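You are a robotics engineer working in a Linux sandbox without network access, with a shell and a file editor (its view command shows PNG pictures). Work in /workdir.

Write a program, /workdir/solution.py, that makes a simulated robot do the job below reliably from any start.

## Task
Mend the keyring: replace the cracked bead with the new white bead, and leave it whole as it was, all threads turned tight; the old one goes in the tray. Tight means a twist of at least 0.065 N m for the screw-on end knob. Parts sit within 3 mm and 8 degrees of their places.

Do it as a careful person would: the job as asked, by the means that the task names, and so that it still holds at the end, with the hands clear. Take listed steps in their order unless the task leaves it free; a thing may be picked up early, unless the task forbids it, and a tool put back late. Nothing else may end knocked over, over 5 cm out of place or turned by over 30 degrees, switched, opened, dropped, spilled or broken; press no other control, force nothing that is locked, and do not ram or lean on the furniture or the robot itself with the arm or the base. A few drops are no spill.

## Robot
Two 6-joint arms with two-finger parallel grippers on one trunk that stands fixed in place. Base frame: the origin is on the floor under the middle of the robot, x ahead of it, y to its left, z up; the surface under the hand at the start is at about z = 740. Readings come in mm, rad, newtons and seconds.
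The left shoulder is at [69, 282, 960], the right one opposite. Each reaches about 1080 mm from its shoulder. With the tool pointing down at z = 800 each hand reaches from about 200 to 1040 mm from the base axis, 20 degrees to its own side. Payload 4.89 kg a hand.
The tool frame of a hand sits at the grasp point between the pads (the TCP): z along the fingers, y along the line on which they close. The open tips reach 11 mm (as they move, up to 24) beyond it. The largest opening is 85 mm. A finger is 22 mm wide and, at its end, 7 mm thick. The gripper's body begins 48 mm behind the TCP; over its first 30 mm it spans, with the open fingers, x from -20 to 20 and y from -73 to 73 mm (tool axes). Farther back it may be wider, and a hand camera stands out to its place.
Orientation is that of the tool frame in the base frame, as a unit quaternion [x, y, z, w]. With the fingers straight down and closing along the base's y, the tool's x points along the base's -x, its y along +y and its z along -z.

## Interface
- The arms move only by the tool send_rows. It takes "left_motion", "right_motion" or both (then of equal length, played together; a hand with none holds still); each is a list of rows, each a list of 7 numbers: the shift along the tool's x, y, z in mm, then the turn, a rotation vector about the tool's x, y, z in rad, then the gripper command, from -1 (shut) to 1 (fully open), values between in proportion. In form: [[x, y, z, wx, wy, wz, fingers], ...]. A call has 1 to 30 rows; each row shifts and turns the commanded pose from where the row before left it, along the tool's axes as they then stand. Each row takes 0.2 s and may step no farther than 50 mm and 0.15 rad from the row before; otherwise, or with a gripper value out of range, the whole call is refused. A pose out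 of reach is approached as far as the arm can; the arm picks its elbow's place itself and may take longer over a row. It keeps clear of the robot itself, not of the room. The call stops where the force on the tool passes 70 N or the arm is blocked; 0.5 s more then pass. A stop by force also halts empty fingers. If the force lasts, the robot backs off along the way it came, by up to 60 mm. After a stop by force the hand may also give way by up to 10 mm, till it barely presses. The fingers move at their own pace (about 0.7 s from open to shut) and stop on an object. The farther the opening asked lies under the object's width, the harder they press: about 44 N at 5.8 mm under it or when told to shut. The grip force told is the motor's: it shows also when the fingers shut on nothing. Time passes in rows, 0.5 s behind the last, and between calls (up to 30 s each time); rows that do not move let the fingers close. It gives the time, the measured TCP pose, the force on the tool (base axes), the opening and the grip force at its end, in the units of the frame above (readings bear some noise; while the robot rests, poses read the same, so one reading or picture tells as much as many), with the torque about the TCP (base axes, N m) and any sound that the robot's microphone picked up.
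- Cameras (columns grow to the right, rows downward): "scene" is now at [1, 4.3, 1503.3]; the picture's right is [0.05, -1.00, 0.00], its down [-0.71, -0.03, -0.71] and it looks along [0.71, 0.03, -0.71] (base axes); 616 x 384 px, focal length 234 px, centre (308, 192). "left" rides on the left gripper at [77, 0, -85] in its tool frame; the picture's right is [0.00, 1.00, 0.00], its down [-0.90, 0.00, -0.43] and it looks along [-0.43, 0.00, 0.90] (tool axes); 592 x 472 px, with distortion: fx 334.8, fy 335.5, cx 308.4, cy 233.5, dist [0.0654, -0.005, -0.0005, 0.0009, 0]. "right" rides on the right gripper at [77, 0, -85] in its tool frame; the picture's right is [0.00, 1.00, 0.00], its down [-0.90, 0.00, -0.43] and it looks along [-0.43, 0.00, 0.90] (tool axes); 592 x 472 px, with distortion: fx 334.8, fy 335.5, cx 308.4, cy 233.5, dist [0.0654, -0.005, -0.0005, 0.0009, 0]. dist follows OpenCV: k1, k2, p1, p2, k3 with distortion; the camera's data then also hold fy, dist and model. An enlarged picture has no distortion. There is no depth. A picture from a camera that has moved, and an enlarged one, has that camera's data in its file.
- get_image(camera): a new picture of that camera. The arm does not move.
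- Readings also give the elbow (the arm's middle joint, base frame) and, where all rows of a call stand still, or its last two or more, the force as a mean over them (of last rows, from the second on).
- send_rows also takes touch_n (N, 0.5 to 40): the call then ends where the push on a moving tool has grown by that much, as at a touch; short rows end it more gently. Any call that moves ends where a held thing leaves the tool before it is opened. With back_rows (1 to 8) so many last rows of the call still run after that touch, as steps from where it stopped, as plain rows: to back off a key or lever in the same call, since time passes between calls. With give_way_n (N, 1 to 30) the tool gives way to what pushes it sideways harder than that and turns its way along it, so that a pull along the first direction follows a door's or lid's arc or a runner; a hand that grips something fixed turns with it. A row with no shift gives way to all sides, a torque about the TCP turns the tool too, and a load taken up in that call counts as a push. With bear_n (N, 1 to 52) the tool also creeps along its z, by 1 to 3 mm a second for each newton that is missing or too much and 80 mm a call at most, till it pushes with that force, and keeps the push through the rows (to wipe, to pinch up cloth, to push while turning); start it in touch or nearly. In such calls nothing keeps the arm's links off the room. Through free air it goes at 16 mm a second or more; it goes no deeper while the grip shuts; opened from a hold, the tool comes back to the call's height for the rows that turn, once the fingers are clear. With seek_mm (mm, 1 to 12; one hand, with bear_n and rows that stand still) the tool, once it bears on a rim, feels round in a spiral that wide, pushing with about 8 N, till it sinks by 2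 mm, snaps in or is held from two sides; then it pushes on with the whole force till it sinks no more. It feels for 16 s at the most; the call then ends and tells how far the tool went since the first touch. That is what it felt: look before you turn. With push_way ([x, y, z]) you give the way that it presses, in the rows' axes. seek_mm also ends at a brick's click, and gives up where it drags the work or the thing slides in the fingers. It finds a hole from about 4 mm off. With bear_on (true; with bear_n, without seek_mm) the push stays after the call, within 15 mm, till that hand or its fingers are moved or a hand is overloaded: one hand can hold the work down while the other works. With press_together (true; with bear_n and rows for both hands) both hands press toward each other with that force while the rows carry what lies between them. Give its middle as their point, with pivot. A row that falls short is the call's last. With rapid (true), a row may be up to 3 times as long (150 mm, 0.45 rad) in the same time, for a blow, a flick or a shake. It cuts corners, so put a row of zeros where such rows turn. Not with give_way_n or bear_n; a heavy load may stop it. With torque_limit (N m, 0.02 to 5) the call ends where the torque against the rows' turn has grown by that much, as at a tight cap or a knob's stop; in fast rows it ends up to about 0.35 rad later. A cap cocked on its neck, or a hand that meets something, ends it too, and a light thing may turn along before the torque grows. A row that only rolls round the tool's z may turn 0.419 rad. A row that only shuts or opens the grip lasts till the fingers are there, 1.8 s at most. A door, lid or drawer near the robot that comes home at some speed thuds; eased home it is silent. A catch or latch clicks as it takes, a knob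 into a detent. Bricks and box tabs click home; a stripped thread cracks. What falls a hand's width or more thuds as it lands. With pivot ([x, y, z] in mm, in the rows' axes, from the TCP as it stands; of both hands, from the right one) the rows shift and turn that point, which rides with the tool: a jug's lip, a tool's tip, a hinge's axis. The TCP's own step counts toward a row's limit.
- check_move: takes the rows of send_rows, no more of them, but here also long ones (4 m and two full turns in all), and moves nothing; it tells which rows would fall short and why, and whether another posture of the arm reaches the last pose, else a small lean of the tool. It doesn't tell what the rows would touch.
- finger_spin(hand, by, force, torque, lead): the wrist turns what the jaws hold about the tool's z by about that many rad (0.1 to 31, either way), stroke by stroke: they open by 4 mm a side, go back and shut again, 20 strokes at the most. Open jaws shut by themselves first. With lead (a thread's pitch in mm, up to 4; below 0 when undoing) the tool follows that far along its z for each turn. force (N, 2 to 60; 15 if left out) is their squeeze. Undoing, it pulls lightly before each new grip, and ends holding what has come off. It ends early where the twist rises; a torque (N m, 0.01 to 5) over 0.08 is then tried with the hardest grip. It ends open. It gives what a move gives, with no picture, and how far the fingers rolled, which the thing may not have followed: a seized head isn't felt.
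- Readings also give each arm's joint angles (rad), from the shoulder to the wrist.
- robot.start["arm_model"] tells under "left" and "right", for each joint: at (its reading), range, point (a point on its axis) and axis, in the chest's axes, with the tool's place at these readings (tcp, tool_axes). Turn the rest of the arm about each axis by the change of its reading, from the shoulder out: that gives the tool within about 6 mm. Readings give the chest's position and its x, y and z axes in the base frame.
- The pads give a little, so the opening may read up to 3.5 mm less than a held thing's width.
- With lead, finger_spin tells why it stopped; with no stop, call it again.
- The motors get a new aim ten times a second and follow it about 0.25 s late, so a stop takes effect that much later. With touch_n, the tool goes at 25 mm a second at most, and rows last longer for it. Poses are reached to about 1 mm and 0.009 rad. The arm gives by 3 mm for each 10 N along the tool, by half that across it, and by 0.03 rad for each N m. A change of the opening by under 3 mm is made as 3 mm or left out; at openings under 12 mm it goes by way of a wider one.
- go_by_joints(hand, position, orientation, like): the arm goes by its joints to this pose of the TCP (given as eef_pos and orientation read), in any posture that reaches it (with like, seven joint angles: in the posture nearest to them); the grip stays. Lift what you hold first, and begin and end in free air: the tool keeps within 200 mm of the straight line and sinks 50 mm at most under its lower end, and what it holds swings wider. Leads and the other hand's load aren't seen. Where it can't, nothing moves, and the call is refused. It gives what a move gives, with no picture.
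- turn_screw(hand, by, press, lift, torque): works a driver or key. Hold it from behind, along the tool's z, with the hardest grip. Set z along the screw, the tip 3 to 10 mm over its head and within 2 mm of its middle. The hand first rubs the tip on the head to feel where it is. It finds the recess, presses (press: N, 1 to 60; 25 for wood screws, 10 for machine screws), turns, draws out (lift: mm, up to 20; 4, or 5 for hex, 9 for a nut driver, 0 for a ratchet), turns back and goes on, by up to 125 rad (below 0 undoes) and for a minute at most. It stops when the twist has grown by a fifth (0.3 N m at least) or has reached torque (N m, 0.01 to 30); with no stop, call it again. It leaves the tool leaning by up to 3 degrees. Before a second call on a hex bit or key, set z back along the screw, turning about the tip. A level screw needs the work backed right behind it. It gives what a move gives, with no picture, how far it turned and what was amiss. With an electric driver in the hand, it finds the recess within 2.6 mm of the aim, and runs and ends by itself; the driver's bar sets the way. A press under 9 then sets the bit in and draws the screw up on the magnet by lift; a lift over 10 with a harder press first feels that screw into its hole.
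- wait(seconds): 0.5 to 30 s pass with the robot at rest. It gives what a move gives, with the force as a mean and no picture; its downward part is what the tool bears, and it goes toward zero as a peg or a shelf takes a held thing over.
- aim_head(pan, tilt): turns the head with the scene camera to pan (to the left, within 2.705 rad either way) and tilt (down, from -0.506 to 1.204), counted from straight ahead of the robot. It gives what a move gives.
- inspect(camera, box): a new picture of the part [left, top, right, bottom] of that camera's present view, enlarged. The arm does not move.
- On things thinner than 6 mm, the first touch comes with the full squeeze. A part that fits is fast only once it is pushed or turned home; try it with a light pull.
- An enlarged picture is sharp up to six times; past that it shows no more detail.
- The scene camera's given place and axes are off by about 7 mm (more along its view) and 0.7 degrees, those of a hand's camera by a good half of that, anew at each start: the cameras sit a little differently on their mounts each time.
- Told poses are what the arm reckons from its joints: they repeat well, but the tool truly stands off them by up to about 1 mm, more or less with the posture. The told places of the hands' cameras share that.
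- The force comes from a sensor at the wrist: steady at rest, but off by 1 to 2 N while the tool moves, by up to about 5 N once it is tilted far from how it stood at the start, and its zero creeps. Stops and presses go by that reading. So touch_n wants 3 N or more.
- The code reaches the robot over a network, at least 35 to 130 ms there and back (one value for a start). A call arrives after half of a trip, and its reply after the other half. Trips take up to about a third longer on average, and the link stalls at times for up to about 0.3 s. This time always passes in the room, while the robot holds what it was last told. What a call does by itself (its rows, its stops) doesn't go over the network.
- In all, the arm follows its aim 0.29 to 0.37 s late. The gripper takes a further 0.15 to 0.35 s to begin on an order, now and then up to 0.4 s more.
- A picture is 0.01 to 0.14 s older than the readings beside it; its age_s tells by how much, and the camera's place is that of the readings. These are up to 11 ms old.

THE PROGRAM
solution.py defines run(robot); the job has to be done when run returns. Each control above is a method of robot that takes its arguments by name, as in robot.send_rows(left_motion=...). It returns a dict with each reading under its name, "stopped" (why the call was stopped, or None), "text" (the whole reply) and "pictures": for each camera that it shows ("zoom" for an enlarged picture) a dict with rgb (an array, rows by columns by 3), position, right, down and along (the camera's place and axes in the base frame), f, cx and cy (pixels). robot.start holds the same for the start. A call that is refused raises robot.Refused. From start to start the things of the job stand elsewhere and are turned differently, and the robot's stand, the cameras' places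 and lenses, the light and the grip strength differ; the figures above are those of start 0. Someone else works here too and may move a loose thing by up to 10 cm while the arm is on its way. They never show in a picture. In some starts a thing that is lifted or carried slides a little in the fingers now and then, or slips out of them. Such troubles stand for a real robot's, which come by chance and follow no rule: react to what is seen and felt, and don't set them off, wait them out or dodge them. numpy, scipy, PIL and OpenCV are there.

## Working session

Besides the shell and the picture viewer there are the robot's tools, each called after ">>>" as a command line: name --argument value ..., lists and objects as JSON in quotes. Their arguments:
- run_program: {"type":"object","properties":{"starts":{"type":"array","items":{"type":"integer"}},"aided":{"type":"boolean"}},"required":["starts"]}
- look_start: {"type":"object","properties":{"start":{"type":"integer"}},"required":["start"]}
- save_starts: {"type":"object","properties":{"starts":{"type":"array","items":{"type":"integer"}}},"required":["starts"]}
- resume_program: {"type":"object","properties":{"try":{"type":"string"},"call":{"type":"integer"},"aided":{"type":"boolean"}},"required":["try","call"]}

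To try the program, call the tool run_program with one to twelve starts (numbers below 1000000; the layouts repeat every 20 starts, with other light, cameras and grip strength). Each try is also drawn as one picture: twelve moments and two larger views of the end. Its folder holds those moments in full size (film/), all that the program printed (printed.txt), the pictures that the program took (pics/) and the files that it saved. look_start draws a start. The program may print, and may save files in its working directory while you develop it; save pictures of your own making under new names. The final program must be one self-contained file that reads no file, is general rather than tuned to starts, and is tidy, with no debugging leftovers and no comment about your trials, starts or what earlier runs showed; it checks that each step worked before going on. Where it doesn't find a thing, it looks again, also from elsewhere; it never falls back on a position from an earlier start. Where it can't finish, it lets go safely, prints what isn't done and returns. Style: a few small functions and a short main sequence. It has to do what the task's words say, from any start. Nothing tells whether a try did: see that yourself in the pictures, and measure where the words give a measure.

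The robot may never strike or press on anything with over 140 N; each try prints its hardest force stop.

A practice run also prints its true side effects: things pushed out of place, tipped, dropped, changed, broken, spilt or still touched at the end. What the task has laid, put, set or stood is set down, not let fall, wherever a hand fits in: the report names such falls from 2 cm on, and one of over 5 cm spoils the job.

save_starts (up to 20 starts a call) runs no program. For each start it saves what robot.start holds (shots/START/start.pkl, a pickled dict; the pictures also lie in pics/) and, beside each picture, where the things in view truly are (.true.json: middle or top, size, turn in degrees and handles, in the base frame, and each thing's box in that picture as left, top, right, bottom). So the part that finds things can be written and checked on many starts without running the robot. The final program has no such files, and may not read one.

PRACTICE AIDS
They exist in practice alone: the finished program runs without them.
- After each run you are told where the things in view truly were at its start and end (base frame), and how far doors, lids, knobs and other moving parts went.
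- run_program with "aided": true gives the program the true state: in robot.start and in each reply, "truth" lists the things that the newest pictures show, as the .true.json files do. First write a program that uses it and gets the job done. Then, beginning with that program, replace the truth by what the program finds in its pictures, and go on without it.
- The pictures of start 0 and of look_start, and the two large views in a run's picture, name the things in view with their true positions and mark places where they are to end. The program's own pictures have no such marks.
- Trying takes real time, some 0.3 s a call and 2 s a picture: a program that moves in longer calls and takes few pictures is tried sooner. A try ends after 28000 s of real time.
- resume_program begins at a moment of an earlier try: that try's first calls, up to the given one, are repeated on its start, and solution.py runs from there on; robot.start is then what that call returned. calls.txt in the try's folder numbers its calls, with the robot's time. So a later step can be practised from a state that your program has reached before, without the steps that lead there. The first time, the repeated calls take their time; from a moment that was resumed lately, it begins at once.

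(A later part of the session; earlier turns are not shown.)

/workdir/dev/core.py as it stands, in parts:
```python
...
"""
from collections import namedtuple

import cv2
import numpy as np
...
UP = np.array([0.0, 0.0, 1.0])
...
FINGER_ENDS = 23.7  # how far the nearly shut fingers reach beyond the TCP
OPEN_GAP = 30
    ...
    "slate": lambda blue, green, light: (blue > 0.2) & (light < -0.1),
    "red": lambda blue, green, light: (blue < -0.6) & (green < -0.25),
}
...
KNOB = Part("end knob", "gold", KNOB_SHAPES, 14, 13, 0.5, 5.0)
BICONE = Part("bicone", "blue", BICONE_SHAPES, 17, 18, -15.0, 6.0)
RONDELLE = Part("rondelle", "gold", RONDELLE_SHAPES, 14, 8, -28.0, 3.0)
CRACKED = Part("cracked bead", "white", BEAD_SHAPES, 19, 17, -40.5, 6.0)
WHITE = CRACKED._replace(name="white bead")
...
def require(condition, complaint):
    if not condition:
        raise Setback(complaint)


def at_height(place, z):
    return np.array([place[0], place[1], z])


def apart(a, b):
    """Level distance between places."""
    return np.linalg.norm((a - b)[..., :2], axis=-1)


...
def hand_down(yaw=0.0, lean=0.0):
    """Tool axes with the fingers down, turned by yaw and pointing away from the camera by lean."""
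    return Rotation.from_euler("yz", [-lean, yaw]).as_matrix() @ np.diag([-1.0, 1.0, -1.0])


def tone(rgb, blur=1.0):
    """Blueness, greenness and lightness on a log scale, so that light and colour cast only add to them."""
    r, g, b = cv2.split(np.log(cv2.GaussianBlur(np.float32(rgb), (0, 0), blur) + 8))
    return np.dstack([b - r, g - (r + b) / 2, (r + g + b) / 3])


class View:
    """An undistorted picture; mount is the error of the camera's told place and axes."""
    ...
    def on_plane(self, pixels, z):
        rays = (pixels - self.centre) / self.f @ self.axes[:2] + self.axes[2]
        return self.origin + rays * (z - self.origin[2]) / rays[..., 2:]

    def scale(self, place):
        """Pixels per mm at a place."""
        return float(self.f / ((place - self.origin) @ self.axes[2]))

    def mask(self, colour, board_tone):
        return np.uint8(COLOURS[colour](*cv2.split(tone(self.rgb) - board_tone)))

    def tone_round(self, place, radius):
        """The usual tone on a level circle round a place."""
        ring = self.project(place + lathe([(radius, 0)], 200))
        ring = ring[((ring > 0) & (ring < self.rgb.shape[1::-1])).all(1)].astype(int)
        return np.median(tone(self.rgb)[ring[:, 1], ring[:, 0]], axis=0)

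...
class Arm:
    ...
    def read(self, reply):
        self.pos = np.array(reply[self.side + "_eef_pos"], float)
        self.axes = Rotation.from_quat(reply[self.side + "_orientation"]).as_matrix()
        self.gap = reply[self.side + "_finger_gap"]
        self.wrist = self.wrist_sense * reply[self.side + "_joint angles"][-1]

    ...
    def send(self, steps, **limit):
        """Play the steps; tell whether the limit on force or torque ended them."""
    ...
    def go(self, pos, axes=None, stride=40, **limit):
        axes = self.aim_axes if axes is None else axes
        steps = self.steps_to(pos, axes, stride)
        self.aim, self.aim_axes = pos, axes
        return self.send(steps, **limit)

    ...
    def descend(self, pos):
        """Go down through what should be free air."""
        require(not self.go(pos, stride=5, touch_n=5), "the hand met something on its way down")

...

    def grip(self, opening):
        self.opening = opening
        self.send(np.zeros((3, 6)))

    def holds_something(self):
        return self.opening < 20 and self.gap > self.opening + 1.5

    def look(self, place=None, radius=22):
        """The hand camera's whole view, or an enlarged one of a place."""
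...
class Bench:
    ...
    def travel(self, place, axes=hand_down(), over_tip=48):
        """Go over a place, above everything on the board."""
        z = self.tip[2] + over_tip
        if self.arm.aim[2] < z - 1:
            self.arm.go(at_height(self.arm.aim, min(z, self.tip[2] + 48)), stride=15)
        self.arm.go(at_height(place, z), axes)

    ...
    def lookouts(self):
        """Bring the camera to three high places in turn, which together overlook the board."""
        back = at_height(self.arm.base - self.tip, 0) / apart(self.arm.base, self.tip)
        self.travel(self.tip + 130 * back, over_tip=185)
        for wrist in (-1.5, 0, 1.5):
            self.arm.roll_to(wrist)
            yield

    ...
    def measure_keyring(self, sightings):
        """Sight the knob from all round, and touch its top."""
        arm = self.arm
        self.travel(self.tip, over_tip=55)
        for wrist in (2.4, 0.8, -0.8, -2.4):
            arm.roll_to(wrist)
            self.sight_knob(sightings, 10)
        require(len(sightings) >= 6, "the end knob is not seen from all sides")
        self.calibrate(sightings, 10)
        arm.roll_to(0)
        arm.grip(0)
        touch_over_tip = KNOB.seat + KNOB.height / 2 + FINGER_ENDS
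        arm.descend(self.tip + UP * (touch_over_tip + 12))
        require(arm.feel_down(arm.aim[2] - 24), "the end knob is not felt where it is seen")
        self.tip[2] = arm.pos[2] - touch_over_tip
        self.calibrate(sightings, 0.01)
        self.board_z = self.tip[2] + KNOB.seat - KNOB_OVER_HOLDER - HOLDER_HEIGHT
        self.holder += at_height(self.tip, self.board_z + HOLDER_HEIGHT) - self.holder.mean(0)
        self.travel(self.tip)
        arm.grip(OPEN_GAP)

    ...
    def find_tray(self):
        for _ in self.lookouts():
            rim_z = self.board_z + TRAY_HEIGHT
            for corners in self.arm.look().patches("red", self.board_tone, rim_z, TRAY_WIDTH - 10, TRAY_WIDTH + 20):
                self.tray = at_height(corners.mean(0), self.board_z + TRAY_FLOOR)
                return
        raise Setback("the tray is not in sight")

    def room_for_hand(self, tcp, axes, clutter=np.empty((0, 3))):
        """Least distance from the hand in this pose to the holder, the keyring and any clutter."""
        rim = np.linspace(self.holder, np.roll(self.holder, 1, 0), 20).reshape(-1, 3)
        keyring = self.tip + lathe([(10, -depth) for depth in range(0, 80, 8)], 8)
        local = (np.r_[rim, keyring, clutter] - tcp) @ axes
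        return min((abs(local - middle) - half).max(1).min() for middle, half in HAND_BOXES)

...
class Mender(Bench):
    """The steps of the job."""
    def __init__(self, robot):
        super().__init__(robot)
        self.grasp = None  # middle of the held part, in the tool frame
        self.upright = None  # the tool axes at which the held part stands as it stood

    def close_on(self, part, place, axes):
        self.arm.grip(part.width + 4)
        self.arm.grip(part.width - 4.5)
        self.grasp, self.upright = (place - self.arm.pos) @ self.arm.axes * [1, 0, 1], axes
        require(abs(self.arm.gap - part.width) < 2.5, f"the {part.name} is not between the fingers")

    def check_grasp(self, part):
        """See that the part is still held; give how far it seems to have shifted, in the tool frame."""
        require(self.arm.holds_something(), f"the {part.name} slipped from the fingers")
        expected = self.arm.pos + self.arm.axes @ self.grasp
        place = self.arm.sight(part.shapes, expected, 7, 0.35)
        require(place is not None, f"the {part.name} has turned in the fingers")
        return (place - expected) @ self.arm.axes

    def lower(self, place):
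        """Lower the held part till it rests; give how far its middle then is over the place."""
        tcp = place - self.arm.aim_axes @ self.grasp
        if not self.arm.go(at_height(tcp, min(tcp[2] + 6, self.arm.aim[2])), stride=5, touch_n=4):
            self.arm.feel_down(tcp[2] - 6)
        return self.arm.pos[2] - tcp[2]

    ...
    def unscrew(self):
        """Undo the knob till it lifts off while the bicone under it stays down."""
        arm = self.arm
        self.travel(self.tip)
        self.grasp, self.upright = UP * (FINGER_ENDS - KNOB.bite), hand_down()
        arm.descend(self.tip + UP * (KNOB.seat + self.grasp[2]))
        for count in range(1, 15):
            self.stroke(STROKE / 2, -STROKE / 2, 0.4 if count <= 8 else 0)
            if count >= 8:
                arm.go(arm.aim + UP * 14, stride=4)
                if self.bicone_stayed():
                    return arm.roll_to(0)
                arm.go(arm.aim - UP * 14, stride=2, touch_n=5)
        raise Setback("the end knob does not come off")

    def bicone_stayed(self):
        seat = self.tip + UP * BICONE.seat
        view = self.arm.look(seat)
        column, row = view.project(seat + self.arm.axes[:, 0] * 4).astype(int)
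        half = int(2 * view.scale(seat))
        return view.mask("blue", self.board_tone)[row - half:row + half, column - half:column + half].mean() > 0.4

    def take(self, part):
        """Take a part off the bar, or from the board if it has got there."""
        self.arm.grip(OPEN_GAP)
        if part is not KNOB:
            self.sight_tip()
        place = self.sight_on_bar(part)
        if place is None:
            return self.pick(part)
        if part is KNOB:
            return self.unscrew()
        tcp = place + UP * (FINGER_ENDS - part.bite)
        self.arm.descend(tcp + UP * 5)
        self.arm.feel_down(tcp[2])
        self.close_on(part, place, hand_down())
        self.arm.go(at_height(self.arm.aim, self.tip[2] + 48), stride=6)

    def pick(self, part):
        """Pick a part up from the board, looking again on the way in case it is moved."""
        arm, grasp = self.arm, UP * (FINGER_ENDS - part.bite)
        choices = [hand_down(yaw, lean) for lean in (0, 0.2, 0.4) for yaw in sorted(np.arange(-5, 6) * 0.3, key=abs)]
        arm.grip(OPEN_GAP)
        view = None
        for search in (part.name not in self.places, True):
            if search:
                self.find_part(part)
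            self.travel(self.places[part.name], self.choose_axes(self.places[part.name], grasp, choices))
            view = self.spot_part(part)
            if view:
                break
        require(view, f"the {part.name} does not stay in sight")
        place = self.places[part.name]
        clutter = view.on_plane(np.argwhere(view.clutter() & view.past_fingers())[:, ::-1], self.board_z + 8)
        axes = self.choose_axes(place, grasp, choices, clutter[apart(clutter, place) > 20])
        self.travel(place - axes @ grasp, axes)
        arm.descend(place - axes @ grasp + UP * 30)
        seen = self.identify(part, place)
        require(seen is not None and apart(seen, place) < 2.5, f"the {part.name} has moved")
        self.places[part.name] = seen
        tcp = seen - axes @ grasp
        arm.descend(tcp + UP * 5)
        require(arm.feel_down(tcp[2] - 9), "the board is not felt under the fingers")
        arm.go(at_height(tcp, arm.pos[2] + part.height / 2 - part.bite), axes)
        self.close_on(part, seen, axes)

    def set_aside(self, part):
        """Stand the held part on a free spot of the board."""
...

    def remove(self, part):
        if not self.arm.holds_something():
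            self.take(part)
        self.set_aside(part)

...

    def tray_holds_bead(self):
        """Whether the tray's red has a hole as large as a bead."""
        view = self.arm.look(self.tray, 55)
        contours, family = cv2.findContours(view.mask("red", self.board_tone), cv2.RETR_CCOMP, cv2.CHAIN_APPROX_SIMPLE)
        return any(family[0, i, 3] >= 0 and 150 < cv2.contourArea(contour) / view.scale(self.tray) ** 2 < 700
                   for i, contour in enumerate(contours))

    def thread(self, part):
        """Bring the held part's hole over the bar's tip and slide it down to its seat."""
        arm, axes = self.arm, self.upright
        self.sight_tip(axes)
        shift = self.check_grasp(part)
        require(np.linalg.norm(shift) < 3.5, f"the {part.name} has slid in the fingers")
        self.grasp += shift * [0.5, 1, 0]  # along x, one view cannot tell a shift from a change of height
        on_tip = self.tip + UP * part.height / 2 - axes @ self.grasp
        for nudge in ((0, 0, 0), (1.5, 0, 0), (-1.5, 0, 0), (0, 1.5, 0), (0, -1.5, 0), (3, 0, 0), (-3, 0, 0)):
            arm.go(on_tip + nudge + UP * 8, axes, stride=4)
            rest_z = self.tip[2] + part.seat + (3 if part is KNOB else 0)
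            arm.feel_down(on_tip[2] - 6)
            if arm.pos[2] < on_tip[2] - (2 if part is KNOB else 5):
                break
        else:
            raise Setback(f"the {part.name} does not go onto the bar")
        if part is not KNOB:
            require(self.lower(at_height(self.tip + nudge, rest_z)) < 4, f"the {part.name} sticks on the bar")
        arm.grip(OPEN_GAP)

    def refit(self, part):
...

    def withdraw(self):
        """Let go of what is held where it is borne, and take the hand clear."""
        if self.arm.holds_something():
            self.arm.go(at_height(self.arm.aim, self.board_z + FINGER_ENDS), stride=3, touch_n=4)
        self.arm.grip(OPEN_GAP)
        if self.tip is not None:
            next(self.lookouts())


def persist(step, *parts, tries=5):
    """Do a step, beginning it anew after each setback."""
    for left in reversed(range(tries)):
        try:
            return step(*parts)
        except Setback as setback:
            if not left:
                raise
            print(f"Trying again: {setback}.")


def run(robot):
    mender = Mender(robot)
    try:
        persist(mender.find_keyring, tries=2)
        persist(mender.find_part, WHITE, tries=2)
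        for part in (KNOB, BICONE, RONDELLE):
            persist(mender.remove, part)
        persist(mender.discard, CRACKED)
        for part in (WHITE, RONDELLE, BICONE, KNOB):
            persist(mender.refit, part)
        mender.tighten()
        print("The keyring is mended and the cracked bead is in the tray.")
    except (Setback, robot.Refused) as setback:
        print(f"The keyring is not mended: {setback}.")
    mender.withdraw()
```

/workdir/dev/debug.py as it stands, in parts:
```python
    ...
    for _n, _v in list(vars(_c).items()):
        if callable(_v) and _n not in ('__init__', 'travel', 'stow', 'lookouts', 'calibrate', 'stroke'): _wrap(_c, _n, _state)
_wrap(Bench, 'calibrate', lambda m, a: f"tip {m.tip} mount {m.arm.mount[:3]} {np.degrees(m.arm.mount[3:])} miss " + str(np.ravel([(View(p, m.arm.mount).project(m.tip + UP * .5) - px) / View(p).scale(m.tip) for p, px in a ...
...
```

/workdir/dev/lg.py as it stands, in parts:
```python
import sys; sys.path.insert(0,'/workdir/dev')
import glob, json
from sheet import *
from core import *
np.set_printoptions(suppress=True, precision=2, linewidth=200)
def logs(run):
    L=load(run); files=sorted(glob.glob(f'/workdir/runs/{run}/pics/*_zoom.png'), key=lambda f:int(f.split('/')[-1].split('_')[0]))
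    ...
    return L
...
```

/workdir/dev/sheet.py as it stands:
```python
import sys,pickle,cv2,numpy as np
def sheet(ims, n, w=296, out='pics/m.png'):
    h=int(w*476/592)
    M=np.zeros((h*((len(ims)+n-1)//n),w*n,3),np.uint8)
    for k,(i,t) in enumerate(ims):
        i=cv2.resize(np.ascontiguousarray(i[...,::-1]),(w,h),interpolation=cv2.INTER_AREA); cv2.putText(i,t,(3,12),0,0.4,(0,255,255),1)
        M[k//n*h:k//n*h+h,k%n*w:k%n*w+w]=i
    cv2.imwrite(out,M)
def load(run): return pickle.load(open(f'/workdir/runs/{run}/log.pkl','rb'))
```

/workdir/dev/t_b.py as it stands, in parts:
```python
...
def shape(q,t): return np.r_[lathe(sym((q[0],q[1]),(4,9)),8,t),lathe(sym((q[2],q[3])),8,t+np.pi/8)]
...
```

```bash
cd /workdir && cat > dev/t_tray.py <<'EOF'
from lg import *
ims=[]
for s in (6,12,13,14,15,16,17,18,19,26):
    L=logs(f'012_start{s}')
    e=[e for e in L if 'tray_holds' in e['tag']][0]
    ims.append((e['pic']['rgb'],str(s)))
sheet(ims,4,300)
EOF
cd dev && python t_tray.py 2>&1 | tail -3; cd ..; python dev/t_tray.py; for s in 6 12 13 14 16 17 18 19 26; do echo == $s; grep -A2 "stroke(-" runs/012_start$s/out.txt | grep "stroke(-\|grip(23\|grip(30" | tail -5 | cut -c1-90; done
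```

```text
== 6
  grip(23) -> None t=568.0 #418 gap 22.8 F [-0.1, 1.4, -0.9] M [-0.23, 0.0, -0.02]
 stroke(-1.10,1.10,0) -> 0.58 t=576.9 #422 M [-0.18, -0.02, -0.01] pos [850.1  51.8 876. ]
  grip(23) -> None t=578.6 #423 gap 22.8 F [-0.1, 1.5, -0.8] M [-0.22, 0.0, -0.01]
 stroke(-1.10,1.10,0) -> 0.33 t=585.1 #427 M [-0.25, -0.15, -0.02] pos [850.   52.  875.9]
 grip(30) -> None t=586.7 #428 gap 30.0 F [-1.1, 1.7, -1.3] M [-0.26, -0.15, -0.01]
== 12
  grip(23) -> None t=523.7 #323 gap 23.6 F [-0.1, -0.8, -0.1] M [0.11, -0.01, 0.0]
 stroke(-1.10,1.10,0) -> 0.54 t=531.7 #327 M [0.22, -0.06, -0.01] pos [750.2   2.1 877.1] 
  grip(23) -> None t=533.4 #328 gap 23.6 F [-0.5, -0.8, 0.0] M [0.11, -0.05, -0.01]
 stroke(-1.10,1.10,0) -> 0.28 t=539.2 #332 M [0.12, -0.05, -0.01] pos [750.    2.3 877.2] 
 grip(30) -> None t=540.9 #333 gap 29.5 F [-0.6, -0.9, 0.1] M [0.13, -0.07, -0.01]
== 13
  grip(23) -> None t=542.2 #327 gap 23.1 F [-0.3, 1.2, 0.5] M [-0.16, -0.04, 0.01]
 stroke(-1.10,1.10,0) -> 0.45 t=549.4 #331 M [-0.17, -0.03, 0.02] pos [752.4   3.  876.3] 
  grip(23) -> None t=551.3 #332 gap 23.1 F [-0.7, 1.3, 0.6] M [-0.19, -0.08, 0.02]
 stroke(-1.10,1.10,0) -> 0.14 t=556.6 #336 M [-0.14, -0.04, 0.0] pos [752.4   3.  876.3] r
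 grip(30) -> None t=558.3 #337 gap 29.9 F [-0.4, 0.9, 0.6] M [-0.13, -0.07, 0.0]
== 14
  grip(23) -> None t=514.5 #336 gap 22.8 F [0.6, 0.1, 0.6] M [-0.04, 0.09, 0.02]
 stroke(-1.10,1.10,0) -> 0.55 t=522.7 #340 M [-0.1, 0.07, 0.01] pos [802.7  51.3 876.8] re
  grip(23) -> None t=524.4 #341 gap 22.8 F [0.3, 0.3, -0.2] M [-0.08, 0.05, 0.02]
 stroke(-1.10,1.10,0) -> 0.13 t=529.4 #345 M [-0.01, 0.07, 0.01] pos [802.6  51.2 876.7] r
 grip(30) -> None t=531.0 #346 gap 30.0 F [0.6, -0.2, -0.1] M [0.0, 0.09, 0.01]
== 16
  grip(23) -> None t=559.5 #335 gap 22.8 F [0.0, 0.1, 0.2] M [-0.02, -0.01, 0.0]
 stroke(-1.10,1.10,0) -> 1.26 t=571.8 #339 M [0.02, 0.0, 0.01] pos [752.6   2.5 876.4] res
  grip(23) -> None t=573.5 #340 gap 23.5 F [0.0, -0.5, 0.2] M [0.08, -0.01, 0.01]
 stroke(-1.10,1.10,0) -> 0.13 t=579.3 #344 M [0.03, -0.05, 0.0] pos [752.6   2.5 876.4] re
 grip(30) -> None t=581.1 #345 gap 30.0 F [-0.2, -0.2, 0.4] M [0.04, -0.02, 0.01]
== 17
  grip(23) -> None t=516.4 #323 gap 22.9 F [-0.5, 0.0, -0.5] M [0.0, -0.07, 0.01]
 stroke(-1.10,1.10,0) -> 1.20 t=527.8 #327 M [0.05, -0.04, 0.01] pos [751.5   2.7 878.6] r
  grip(23) -> None t=529.5 #328 gap 23.5 F [-0.3, -0.4, -0.3] M [0.05, -0.06, 0.01]
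 stroke(-1.10,1.10,0) -> 0.11 t=534.8 #332 M [0.07, -0.1, 0.01] pos [751.5   2.8 878.8] re
 grip(30) -> None t=536.6 #333 gap 29.9 F [-0.7, -0.1, -0.6] M [0.01, -0.12, 0.0]
== 18
  grip(23) -> None t=513.4 #324 gap 22.8 F [0.3, 0.7, -0.4] M [-0.09, 0.05, 0.0]
 stroke(-1.10,1.10,0) -> 0.72 t=522.9 #328 M [-0.12, 0.03, -0.01] pos [751.8   1.7 877.2] 
  grip(23) -> None t=524.6 #329 gap 23.2 F [0.2, 0.8, 0.0] M [-0.11, 0.02, -0.02]
 stroke(-1.10,1.10,0) -> 0.30 t=530.3 #333 M [-0.12, 0.07, 0.0] pos [751.8   1.9 877.3] re
 grip(30) -> None t=532.0 #334 gap 30.4 F [0.6, 0.7, 0.0] M [-0.12, 0.08, -0.02]
== 19
  grip(23) -> None t=521.1 #322 gap 23.7 F [-0.1, 1.4, 0.8] M [-0.19, -0.02, 0.01]
 stroke(-1.10,1.10,0) -> 1.06 t=531.8 #326 M [-0.22, -0.01, 0.03] pos [751.4   2.2 876.5] 
  grip(23) -> None t=533.5 #327 gap 23.7 F [-0.3, 1.5, 0.7] M [-0.23, -0.03, 0.01]
 stroke(-1.10,1.10,0) -> 0.44 t=540.0 #331 M [-0.24, 0.05, 0.01] pos [751.4   2.5 876.4] r
 grip(30) -> None t=541.9 #332 gap 30.4 F [-0.1, 1.6, 0.4] M [-0.23, 0.02, 0.01]
== 26
  grip(23) -> None t=575.6 #363 gap 23.1 F [0.6, 0.9, -0.6] M [-0.1, 0.09, 0.0]
 stroke(-1.10,1.10,0) -> 0.88 t=586.2 #367 M [-0.09, 0.08, -0.01] pos [849.1  50.4 875.6] 
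  grip(23) -> None t=588.0 #368 gap 22.8 F [0.6, 1.1, 0.2] M [-0.13, 0.08, 0.0]
 stroke(-1.10,1.10,0) -> 0.15 t=593.6 #372 M [-0.03, -0.1, -0.02] pos [849.1  50.5 875.6] 
 grip(30) -> None t=595.5 #373 gap 30.0 F [-0.9, 0.6, -0.1] M [-0.05, -0.13, -0.01]
```

View /workdir/pics/m.png

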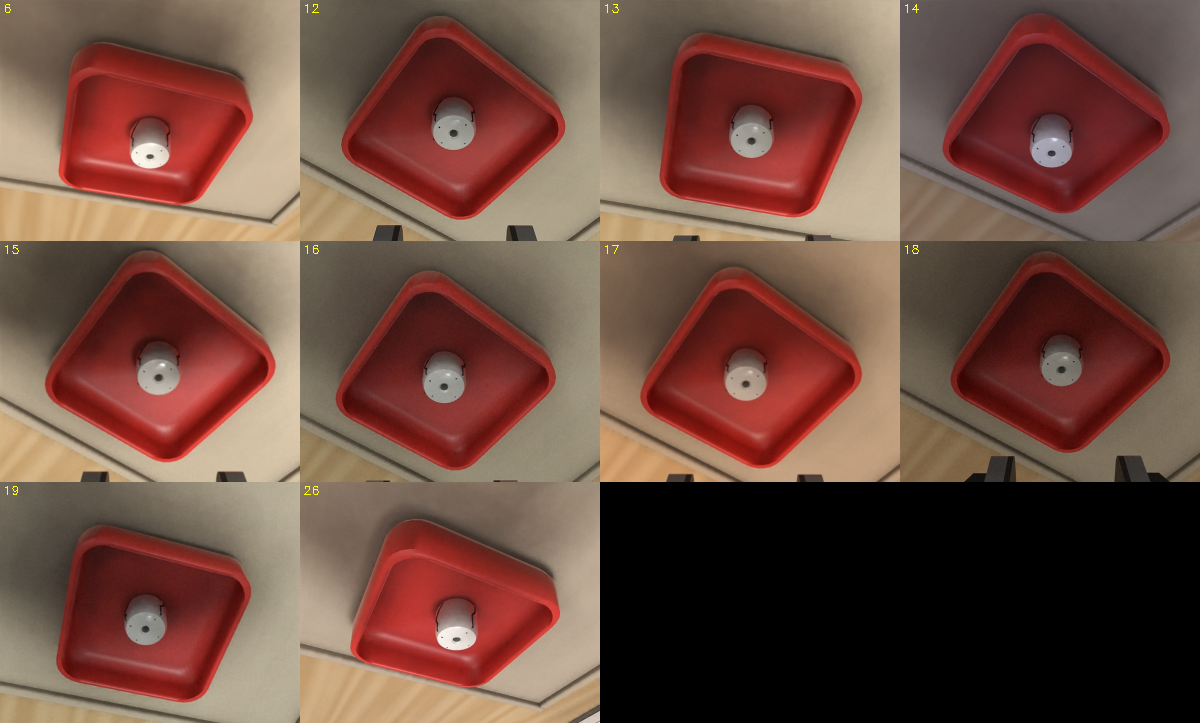

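```bash
cd /workdir && cat > dev/t_tray.py <<'EOF'
from lg import *
ims=[]
for s in (6,12,13,14,15,16,17,18,19,26):
    L=logs(f'012_start{s}')
    e0=[e for e in L if 'find_holder' in e['tag']][-1]
    tr={t['name']:t for t in e0['truth']}
    hold=np.array(tr['slotted keyring holder']['centre'])
    bt=View(e0['pic']).tone_round(at_height(hold,748),80)
    e=[e for e in L if 'tray_holds' in e['tag']][0]
    v=View(e['pic']); tray=hold+[150,-5,-4]
    m=v.mask('red',bt)
    blue,green,light=cv2.split(tone(v.rgb)-bt)
    pale=(blue>-0.15)&(green>-0.15)
    pts=v.on_plane(np.argwhere(pale)[:,::-1],760)
    print(s,bt,(apart(pts,tray)<28).sum()/v.scale(tray)**2)
    ims.append((np.dstack([m*255,pale.astype(np.uint8)*255,m*0]),str(s)))
sheet(ims,5,200)
EOF
python dev/t_tray.py
```

```text
6 [-0.25  0.03  5.43] 241.9069678508574
12 [-0.21  0.04  5.15] 299.34834026687986
13 [-0.22  0.03  5.22] 301.0568258102798
14 [-0.1  -0.03  4.96] 313.58764991083007
15 [-0.22  0.04  5.23] 299.13007934700306
16 [-0.2   0.04  5.06] 303.1280882359727
17 [-0.39  0.01  5.23] 294.7043034438708
18 [-0.27  0.04  4.83] 285.4005826344127
19 [-0.18  0.04  5.17] 271.7325014785201
26 [-0.22  0.01  5.24] 252.62555116015872
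```

View /workdir/pics/m.png

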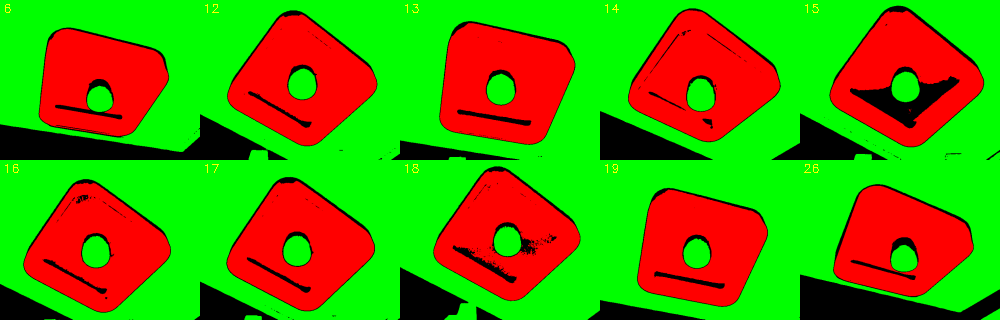

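```bash
cd /workdir && cat > dev/stat.py <<'EOF'
import sys,re,glob
for d in sorted(glob.glob(f'/workdir/runs/{sys.argv[1]}_start*'),key=lambda d:int(d.split('start')[1])):
    T=open(d+'/out.txt').read().splitlines()
    print('==',d.split('/')[-1])
    g=lambda p:[m for l in T for m in [re.search(p,l)] if m]
    print(' cal',[m.group(1) for m in g(r'calibrate\(\[(\d+)\]')], g(r'calibrate.*(tip \[.*?\])')[-1].group(1) if g('calibrate') else '')
    print(' close',' '.join(f"{m.group(1)[:4]}:{m.group(2)}/{m.group(4) or ''}" for m in g(r'close_on\((.*?),.* gap ([\d.]+)(.*tilt (\d+))?')))
    print(' shift',' '.join(f"{m.group(1)[:4]}:{','.join(m.group(2).split()[:2])}" for m in g(r'check_grasp\((.*?)\) -> \[(.*?)\]')))
    print(' lower',' '.join(m.group(1) for m in g(r'lower\(.*?\) -> (\S+)')), ' feel_downs',len(g('feel_down')), 'axes',' '.join(m.group(1) for m in g(r'choose_axes.*-> (<.*?>)') if m.group(1) not in('<0.00,0.00>','<-0.00,0.00>')))
EOF
python dev/stat.py 012
```

```text
== 012_start6
 cal ['3', '3', '7', '7'] tip [850.88  51.94 857.9 ]
 close bico:18.1/0 rond:14.1/0 crac:18.8/0 whit:18.8/1 rond:13.1/3 bico:16.7/1 end :13.7/0
 shift whit:-0.31,-0.49 rond:-1.,0.31 bico:-0.38,-1.02 end :-0.37,-0.37
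 lower 0.10 0.10 -0.10 2.45 -1.00 -0.69 -0.60  feel_downs 19 axes <0.28,0.60> <-0.90,0.00> <-0.00,0.20> <-0.00,0.20> <-0.30,0.00>
== 012_start12
 cal ['3', '7', '7'] tip [752.06   1.45 858.  ]
 close bico:18.0/0 rond:13.9/1 crac:18.8/1 whit:18.8/0 rond:13.9/0 bico:18.0/1 end :13.9/2
 shift whit:-1.28,-0.41 rond:-0.53,-0.26 bico:-1.04,-0.22 end :-0.12,-0.45
 lower -0.30 0.30 -0.20 1.29 -1.20 -0.60 -1.30  feel_downs 19 axes <0.66,0.24>
== 012_start13
 cal ['3', '7', '7'] tip [752.04   2.5  858.1 ]
 close bico:18.0/0 rond:13.9/0 crac:18.9/0 whit:18.9/0 rond:13.9/0 bico:18.0/1 end :13.9/0
 shift whit:-0.83,0.22 rond:0.,-0.05 bico:-0.91,0.36 end :-1.05,-0.47
 lower -1.10 0.50 0.10 1.46 -0.30 -0.60 -1.40  feel_downs 19 axes <0.23,0.24>
== 012_start14
 cal ['3', '7', '7'] tip [803.15  50.95 857.7 ]
 close bico:18.2/0 rond:13.9/0 crac:18.8/0 whit:18.5/1 rond:13.9/0 bico:18.2/0 end :13.9/0
 shift whit:0.24,-0.61 rond:-0.94,0.17 bico:-0.59,-0.41 end :0.61,-0.2
 lower -0.10 0.20 -0.00 2.98 -0.20 -0.90 -1.30  feel_downs 19 axes <0.64,0.48>
== 012_start15
 cal ['3', '7', '7'] tip [753.09   1.16 858.7 ]
 close bico:18.0/0 rond:13.9/1 crac:18.9/0
 shift 
 lower -0.30 0.30 -0.20 1.55  feel_downs 8 axes <0.66,0.24>
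== 012_start16
 cal ['3', '7', '7'] tip [752.58   2.26 857.8 ]
 close bico:18.0/0 rond:14.0/0 crac:18.8/0 whit:18.8/1 rond:14.5/6 bico:18.0/1 end :14.0/0
 shift whit:0.62,0.6 rond:-1.03,0.05 bico:-0.69,0.26 end :-0.74,0.56
 lower -0.30 0.40 0.00 1.32 -0.30 -0.70 -1.00  feel_downs 19 axes <0.64,0.24> <-0.90,0.00> <-1.50,0.00>
== 012_start17
 cal ['3', '7', '7'] tip [751.6   1.9 859.1]
 close bico:18.0/0 rond:14.1/0 crac:18.7/1 whit:18.0/0 rond:14.1/0 bico:18.0/5 end :14.1/0
 shift whit:0.57,0.04 rond:-0.72,-0.12 bico:0.24,-0.37 end :-0.67,-0.24
 lower -0.10 0.00 -0.20 1.57 0.10 -0.40 -0.10  feel_downs 19 axes <0.62,0.24>
== 012_start18
 cal ['3', '7', '7'] tip [751.92   2.04 858.4 ]
 close bico:18.0/1 rond:14.0/0 crac:18.8/0 whit:18.8/1 rond:14.0/0 bico:18.0/0 end :14.0/0
 shift whit:0.1,-0.21 rond:-0.84,0.45 bico:-0.31,-0.37 end :-0.48,-0.16
 lower -0.50 0.40 0.40 1.18 -1.00 -1.00 -0.40  feel_downs 19 axes <0.65,0.24>
== 012_start19
 cal ['3', '7', '7'] tip [752.44   2.09 858.1 ]
 close bico:17.9/0 rond:14.1/0 crac:18.9/0 whit:19.2/2 rond:14.1/1 bico:17.9/2 end :14.1/0
 shift whit:0.21,-0.38 rond:-0.63,-0.34 bico:-0.87,-0.2 end :-0.37,0.07
 lower -0.10 0.40 -0.10 1.19 0.10 -0.80 -0.80  feel_downs 19 axes <0.26,0.24> <-0.30,0.00>
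== 012_start26
 cal ['3', '3', '7', '7'] tip [851.21  50.62 857.  ]
 close bico:17.9/1 rond:14.0/2 crac:19.2/1 whit:18.9/0 rond:13.3/0 bico:17.9/3 end :13.7/0
 shift whit:0.16,-1.91 rond:-0.68,-0.83 bico:-0.63,-1.93 end :-0.43,-1.63
 lower 0.20 0.30 -0.30 3.07 -0.20 -0.80 -0.80  feel_downs 19 axes <0.46,0.72> <-1.20,0.00>
```

```bash
cd /workdir && python - <<'EOF'
s=open('dev/core.py').read()
def rep(a,b,n=1):
    global s
    assert s.count(a)==n,(s.count(a),a)
    s=s.replace(a,b)
rep('''    "red": lambda''','''    "pale": lambda blue, green, light: (blue > -0.15) & (green > -0.15),
    "red": lambda''')
a=s.index('    def tray_holds_bead(self):'); b=s.index('    def thread(self')
s=s[:a]+s[b:]
rep('''    def room_for_hand(self''','''    def tray_holds_bead(self):
        """Whether a pale patch as large as a bead shows inside the tray's red."""
        view = self.arm.look(self.tray, 60)
        contours = cv2.findContours(view.mask("red", self.board_tone), cv2.RETR_EXTERNAL, cv2.CHAIN_APPROX_SIMPLE)[0]
        require(contours, "the tray is not in sight")
        inside = cv2.fillPoly(np.zeros(view.rgb.shape[:2], np.uint8), [max(contours, key=cv2.contourArea)], 1)
        return (inside & view.mask("pale", self.board_tone)).sum() / view.scale(self.tray) ** 2 > 120

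    def room_for_hand(self''')
rep('''        self.grasp = None  # middle of the held part, in the tool frame
''','''        self.held = None  # the loose part that the fingers last closed on
        self.grasp = None  # its middle, in the tool frame
''')
rep('''        self.upright = None  # the tool axes at which the held part stands as it stood
''','''        self.upright = None  # the tool axes at which it stands as it stood

    def carrying(self):
        return self.held is not None and self.arm.gap > self.arm.opening + 1.5

    def release(self):
        self.arm.grip(OPEN_GAP)
        self.held = None
''')
rep('''    def holds_something(self):
        return self.opening < 20 and self.gap > self.opening + 1.5

''','')
s=s.replace('self.arm.holds_something()','self.carrying()')
rep('''        self.grasp, self.upright = (place - self.arm.pos) @ self.arm.axes * [1, 0, 1], axes
        require(abs(self.arm.gap - part.width) < 2.5, f"the {part.name} is not between the fingers")
''','''        require(abs(self.arm.gap - part.width) < 2.5, f"the {part.name} is not between the fingers")
        self.held, self.grasp, self.upright = part, (place - self.arm.pos) @ self.arm.axes * [1, 0, 1], axes
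''')
rep('''        self.grasp, self.upright = UP * (FINGER_ENDS - KNOB.bite), hand_down()
        arm.descend(self.tip + UP * (KNOB.seat + self.grasp[2]))
''','''        grasp = UP * (FINGER_ENDS - KNOB.bite)
        arm.descend(self.tip + UP * KNOB.seat + grasp)
''')
rep('''                if self.bicone_stayed():
''','''                if self.bicone_stayed():
                    self.held, self.grasp, self.upright = KNOB, grasp, hand_down()
''')
rep('''        self.arm.grip(OPEN_GAP)
        if part is not KNOB:''','''        self.release()
        if part is not KNOB:''')
rep('''key=abs)]
        arm.grip(OPEN_GAP)
''','''key=abs)]
''')
rep('''        self.arm.grip(OPEN_GAP)
        self.arm.go(self.arm.aim + UP * 30''','''        self.release()
        self.arm.go(self.arm.aim + UP * 30''')
rep('''        self.arm.grip(OPEN_GAP)
        self.arm.go(self.arm.aim + UP * 80''','''        self.release()
        self.arm.go(self.arm.aim + UP * 80''')
rep('''sticks on the bar")
        arm.grip(OPEN_GAP)
''','''sticks on the bar")
        self.release()
''')
rep('''    def remove(self, part):
''','''    def empty_hand(self):
        if self.carrying():
            self.set_aside(self.held)
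        self.release()

    def remove(self, part):
        """Take a part off and stand it on the board."""
''')
rep('''        if self.carrying():
            self.set_aside(part)
        self.find_tray()
''','''        self.empty_hand()
        self.find_tray()
        if self.tray_holds_bead():
            return
''')
rep('''        if self.carrying():
            self.set_aside(part)
        if self.sight_on_bar''','''        self.empty_hand()
        if self.sight_on_bar''')
a=s.index('    def withdraw(self):')
s=s[:a]+'''    def withdraw(self):
        """Let go of what is held where it is borne, and take the hand clear."""
        with suppress(Setback):
            self.empty_hand()
        if self.carrying():
            self.lower(at_height(self.arm.aim + self.arm.aim_axes @ self.grasp, self.board_z))
        self.release()
        if self.tip is not None:
            next(self.lookouts())


def persist(step, *parts):
    """Do a step, beginning it anew after each setback."""
    for _ in range(4):
        try:
            return step(*parts)
        except Setback as setback:
            print(f"Trying again: {setback}.")
    return step(*parts)


def run(robot):
    mender = Mender(robot)
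    to_do = [("find the keyring", mender.find_keyring),
             ("find the white bead", mender.find_part, WHITE),
             *((f"take off the {part.name}", mender.remove, part) for part in (KNOB, BICONE, RONDELLE)),
             ("put the cracked bead in the tray", mender.discard, CRACKED),
             *((f"put on the {part.name}", mender.refit, part) for part in (WHITE, RONDELLE, BICONE, KNOB)),
             ("tighten the end knob", mender.tighten)]
    try:
        while to_do:
            persist(*to_do[0][1:])
            del to_do[0]
        print("The keyring is mended and the cracked bead is in the tray.")
    except (Setback, robot.Refused) as setback:
        print(f"The job stops, as {setback}. Not done: {', '.join(step[0] for step in to_do)}.")
    mender.withdraw()
'''
rep('''from collections import namedtuple
''','''from collections import namedtuple
from contextlib import suppress
''')
rep('''        self.travel(self.tip)
        arm.descend(at_height(self.tip, seat_z + 3))''','''        self.release()
        self.travel(self.tip)
        arm.descend(at_height(self.tip, seat_z + 3))''')
rep('''    def grip(self, opening):
        self.opening = opening
        self.send(np.zeros((3, 6)))
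''','''    def grip(self, opening):
        if opening != self.opening:
            self.opening = opening
            self.send(np.zeros((3, 6)))
''')
open('dev/core.py','w').write(s)
d=open('dev/debug.py').read()
d=d.replace("'calibrate', 'stroke'):","'calibrate', 'stroke', 'room_for_hand', 'carrying', 'release', 'empty_hand'):")
open('dev/debug.py','w').write(d)
EOF
cp dev/core.py solution.py && python -c "import solution" && python -m pyflakes solution.py 2>&1 | head -3; wc -l solution.py
```

```text
python3.13: No module named pyflakes
745 solution.py
```

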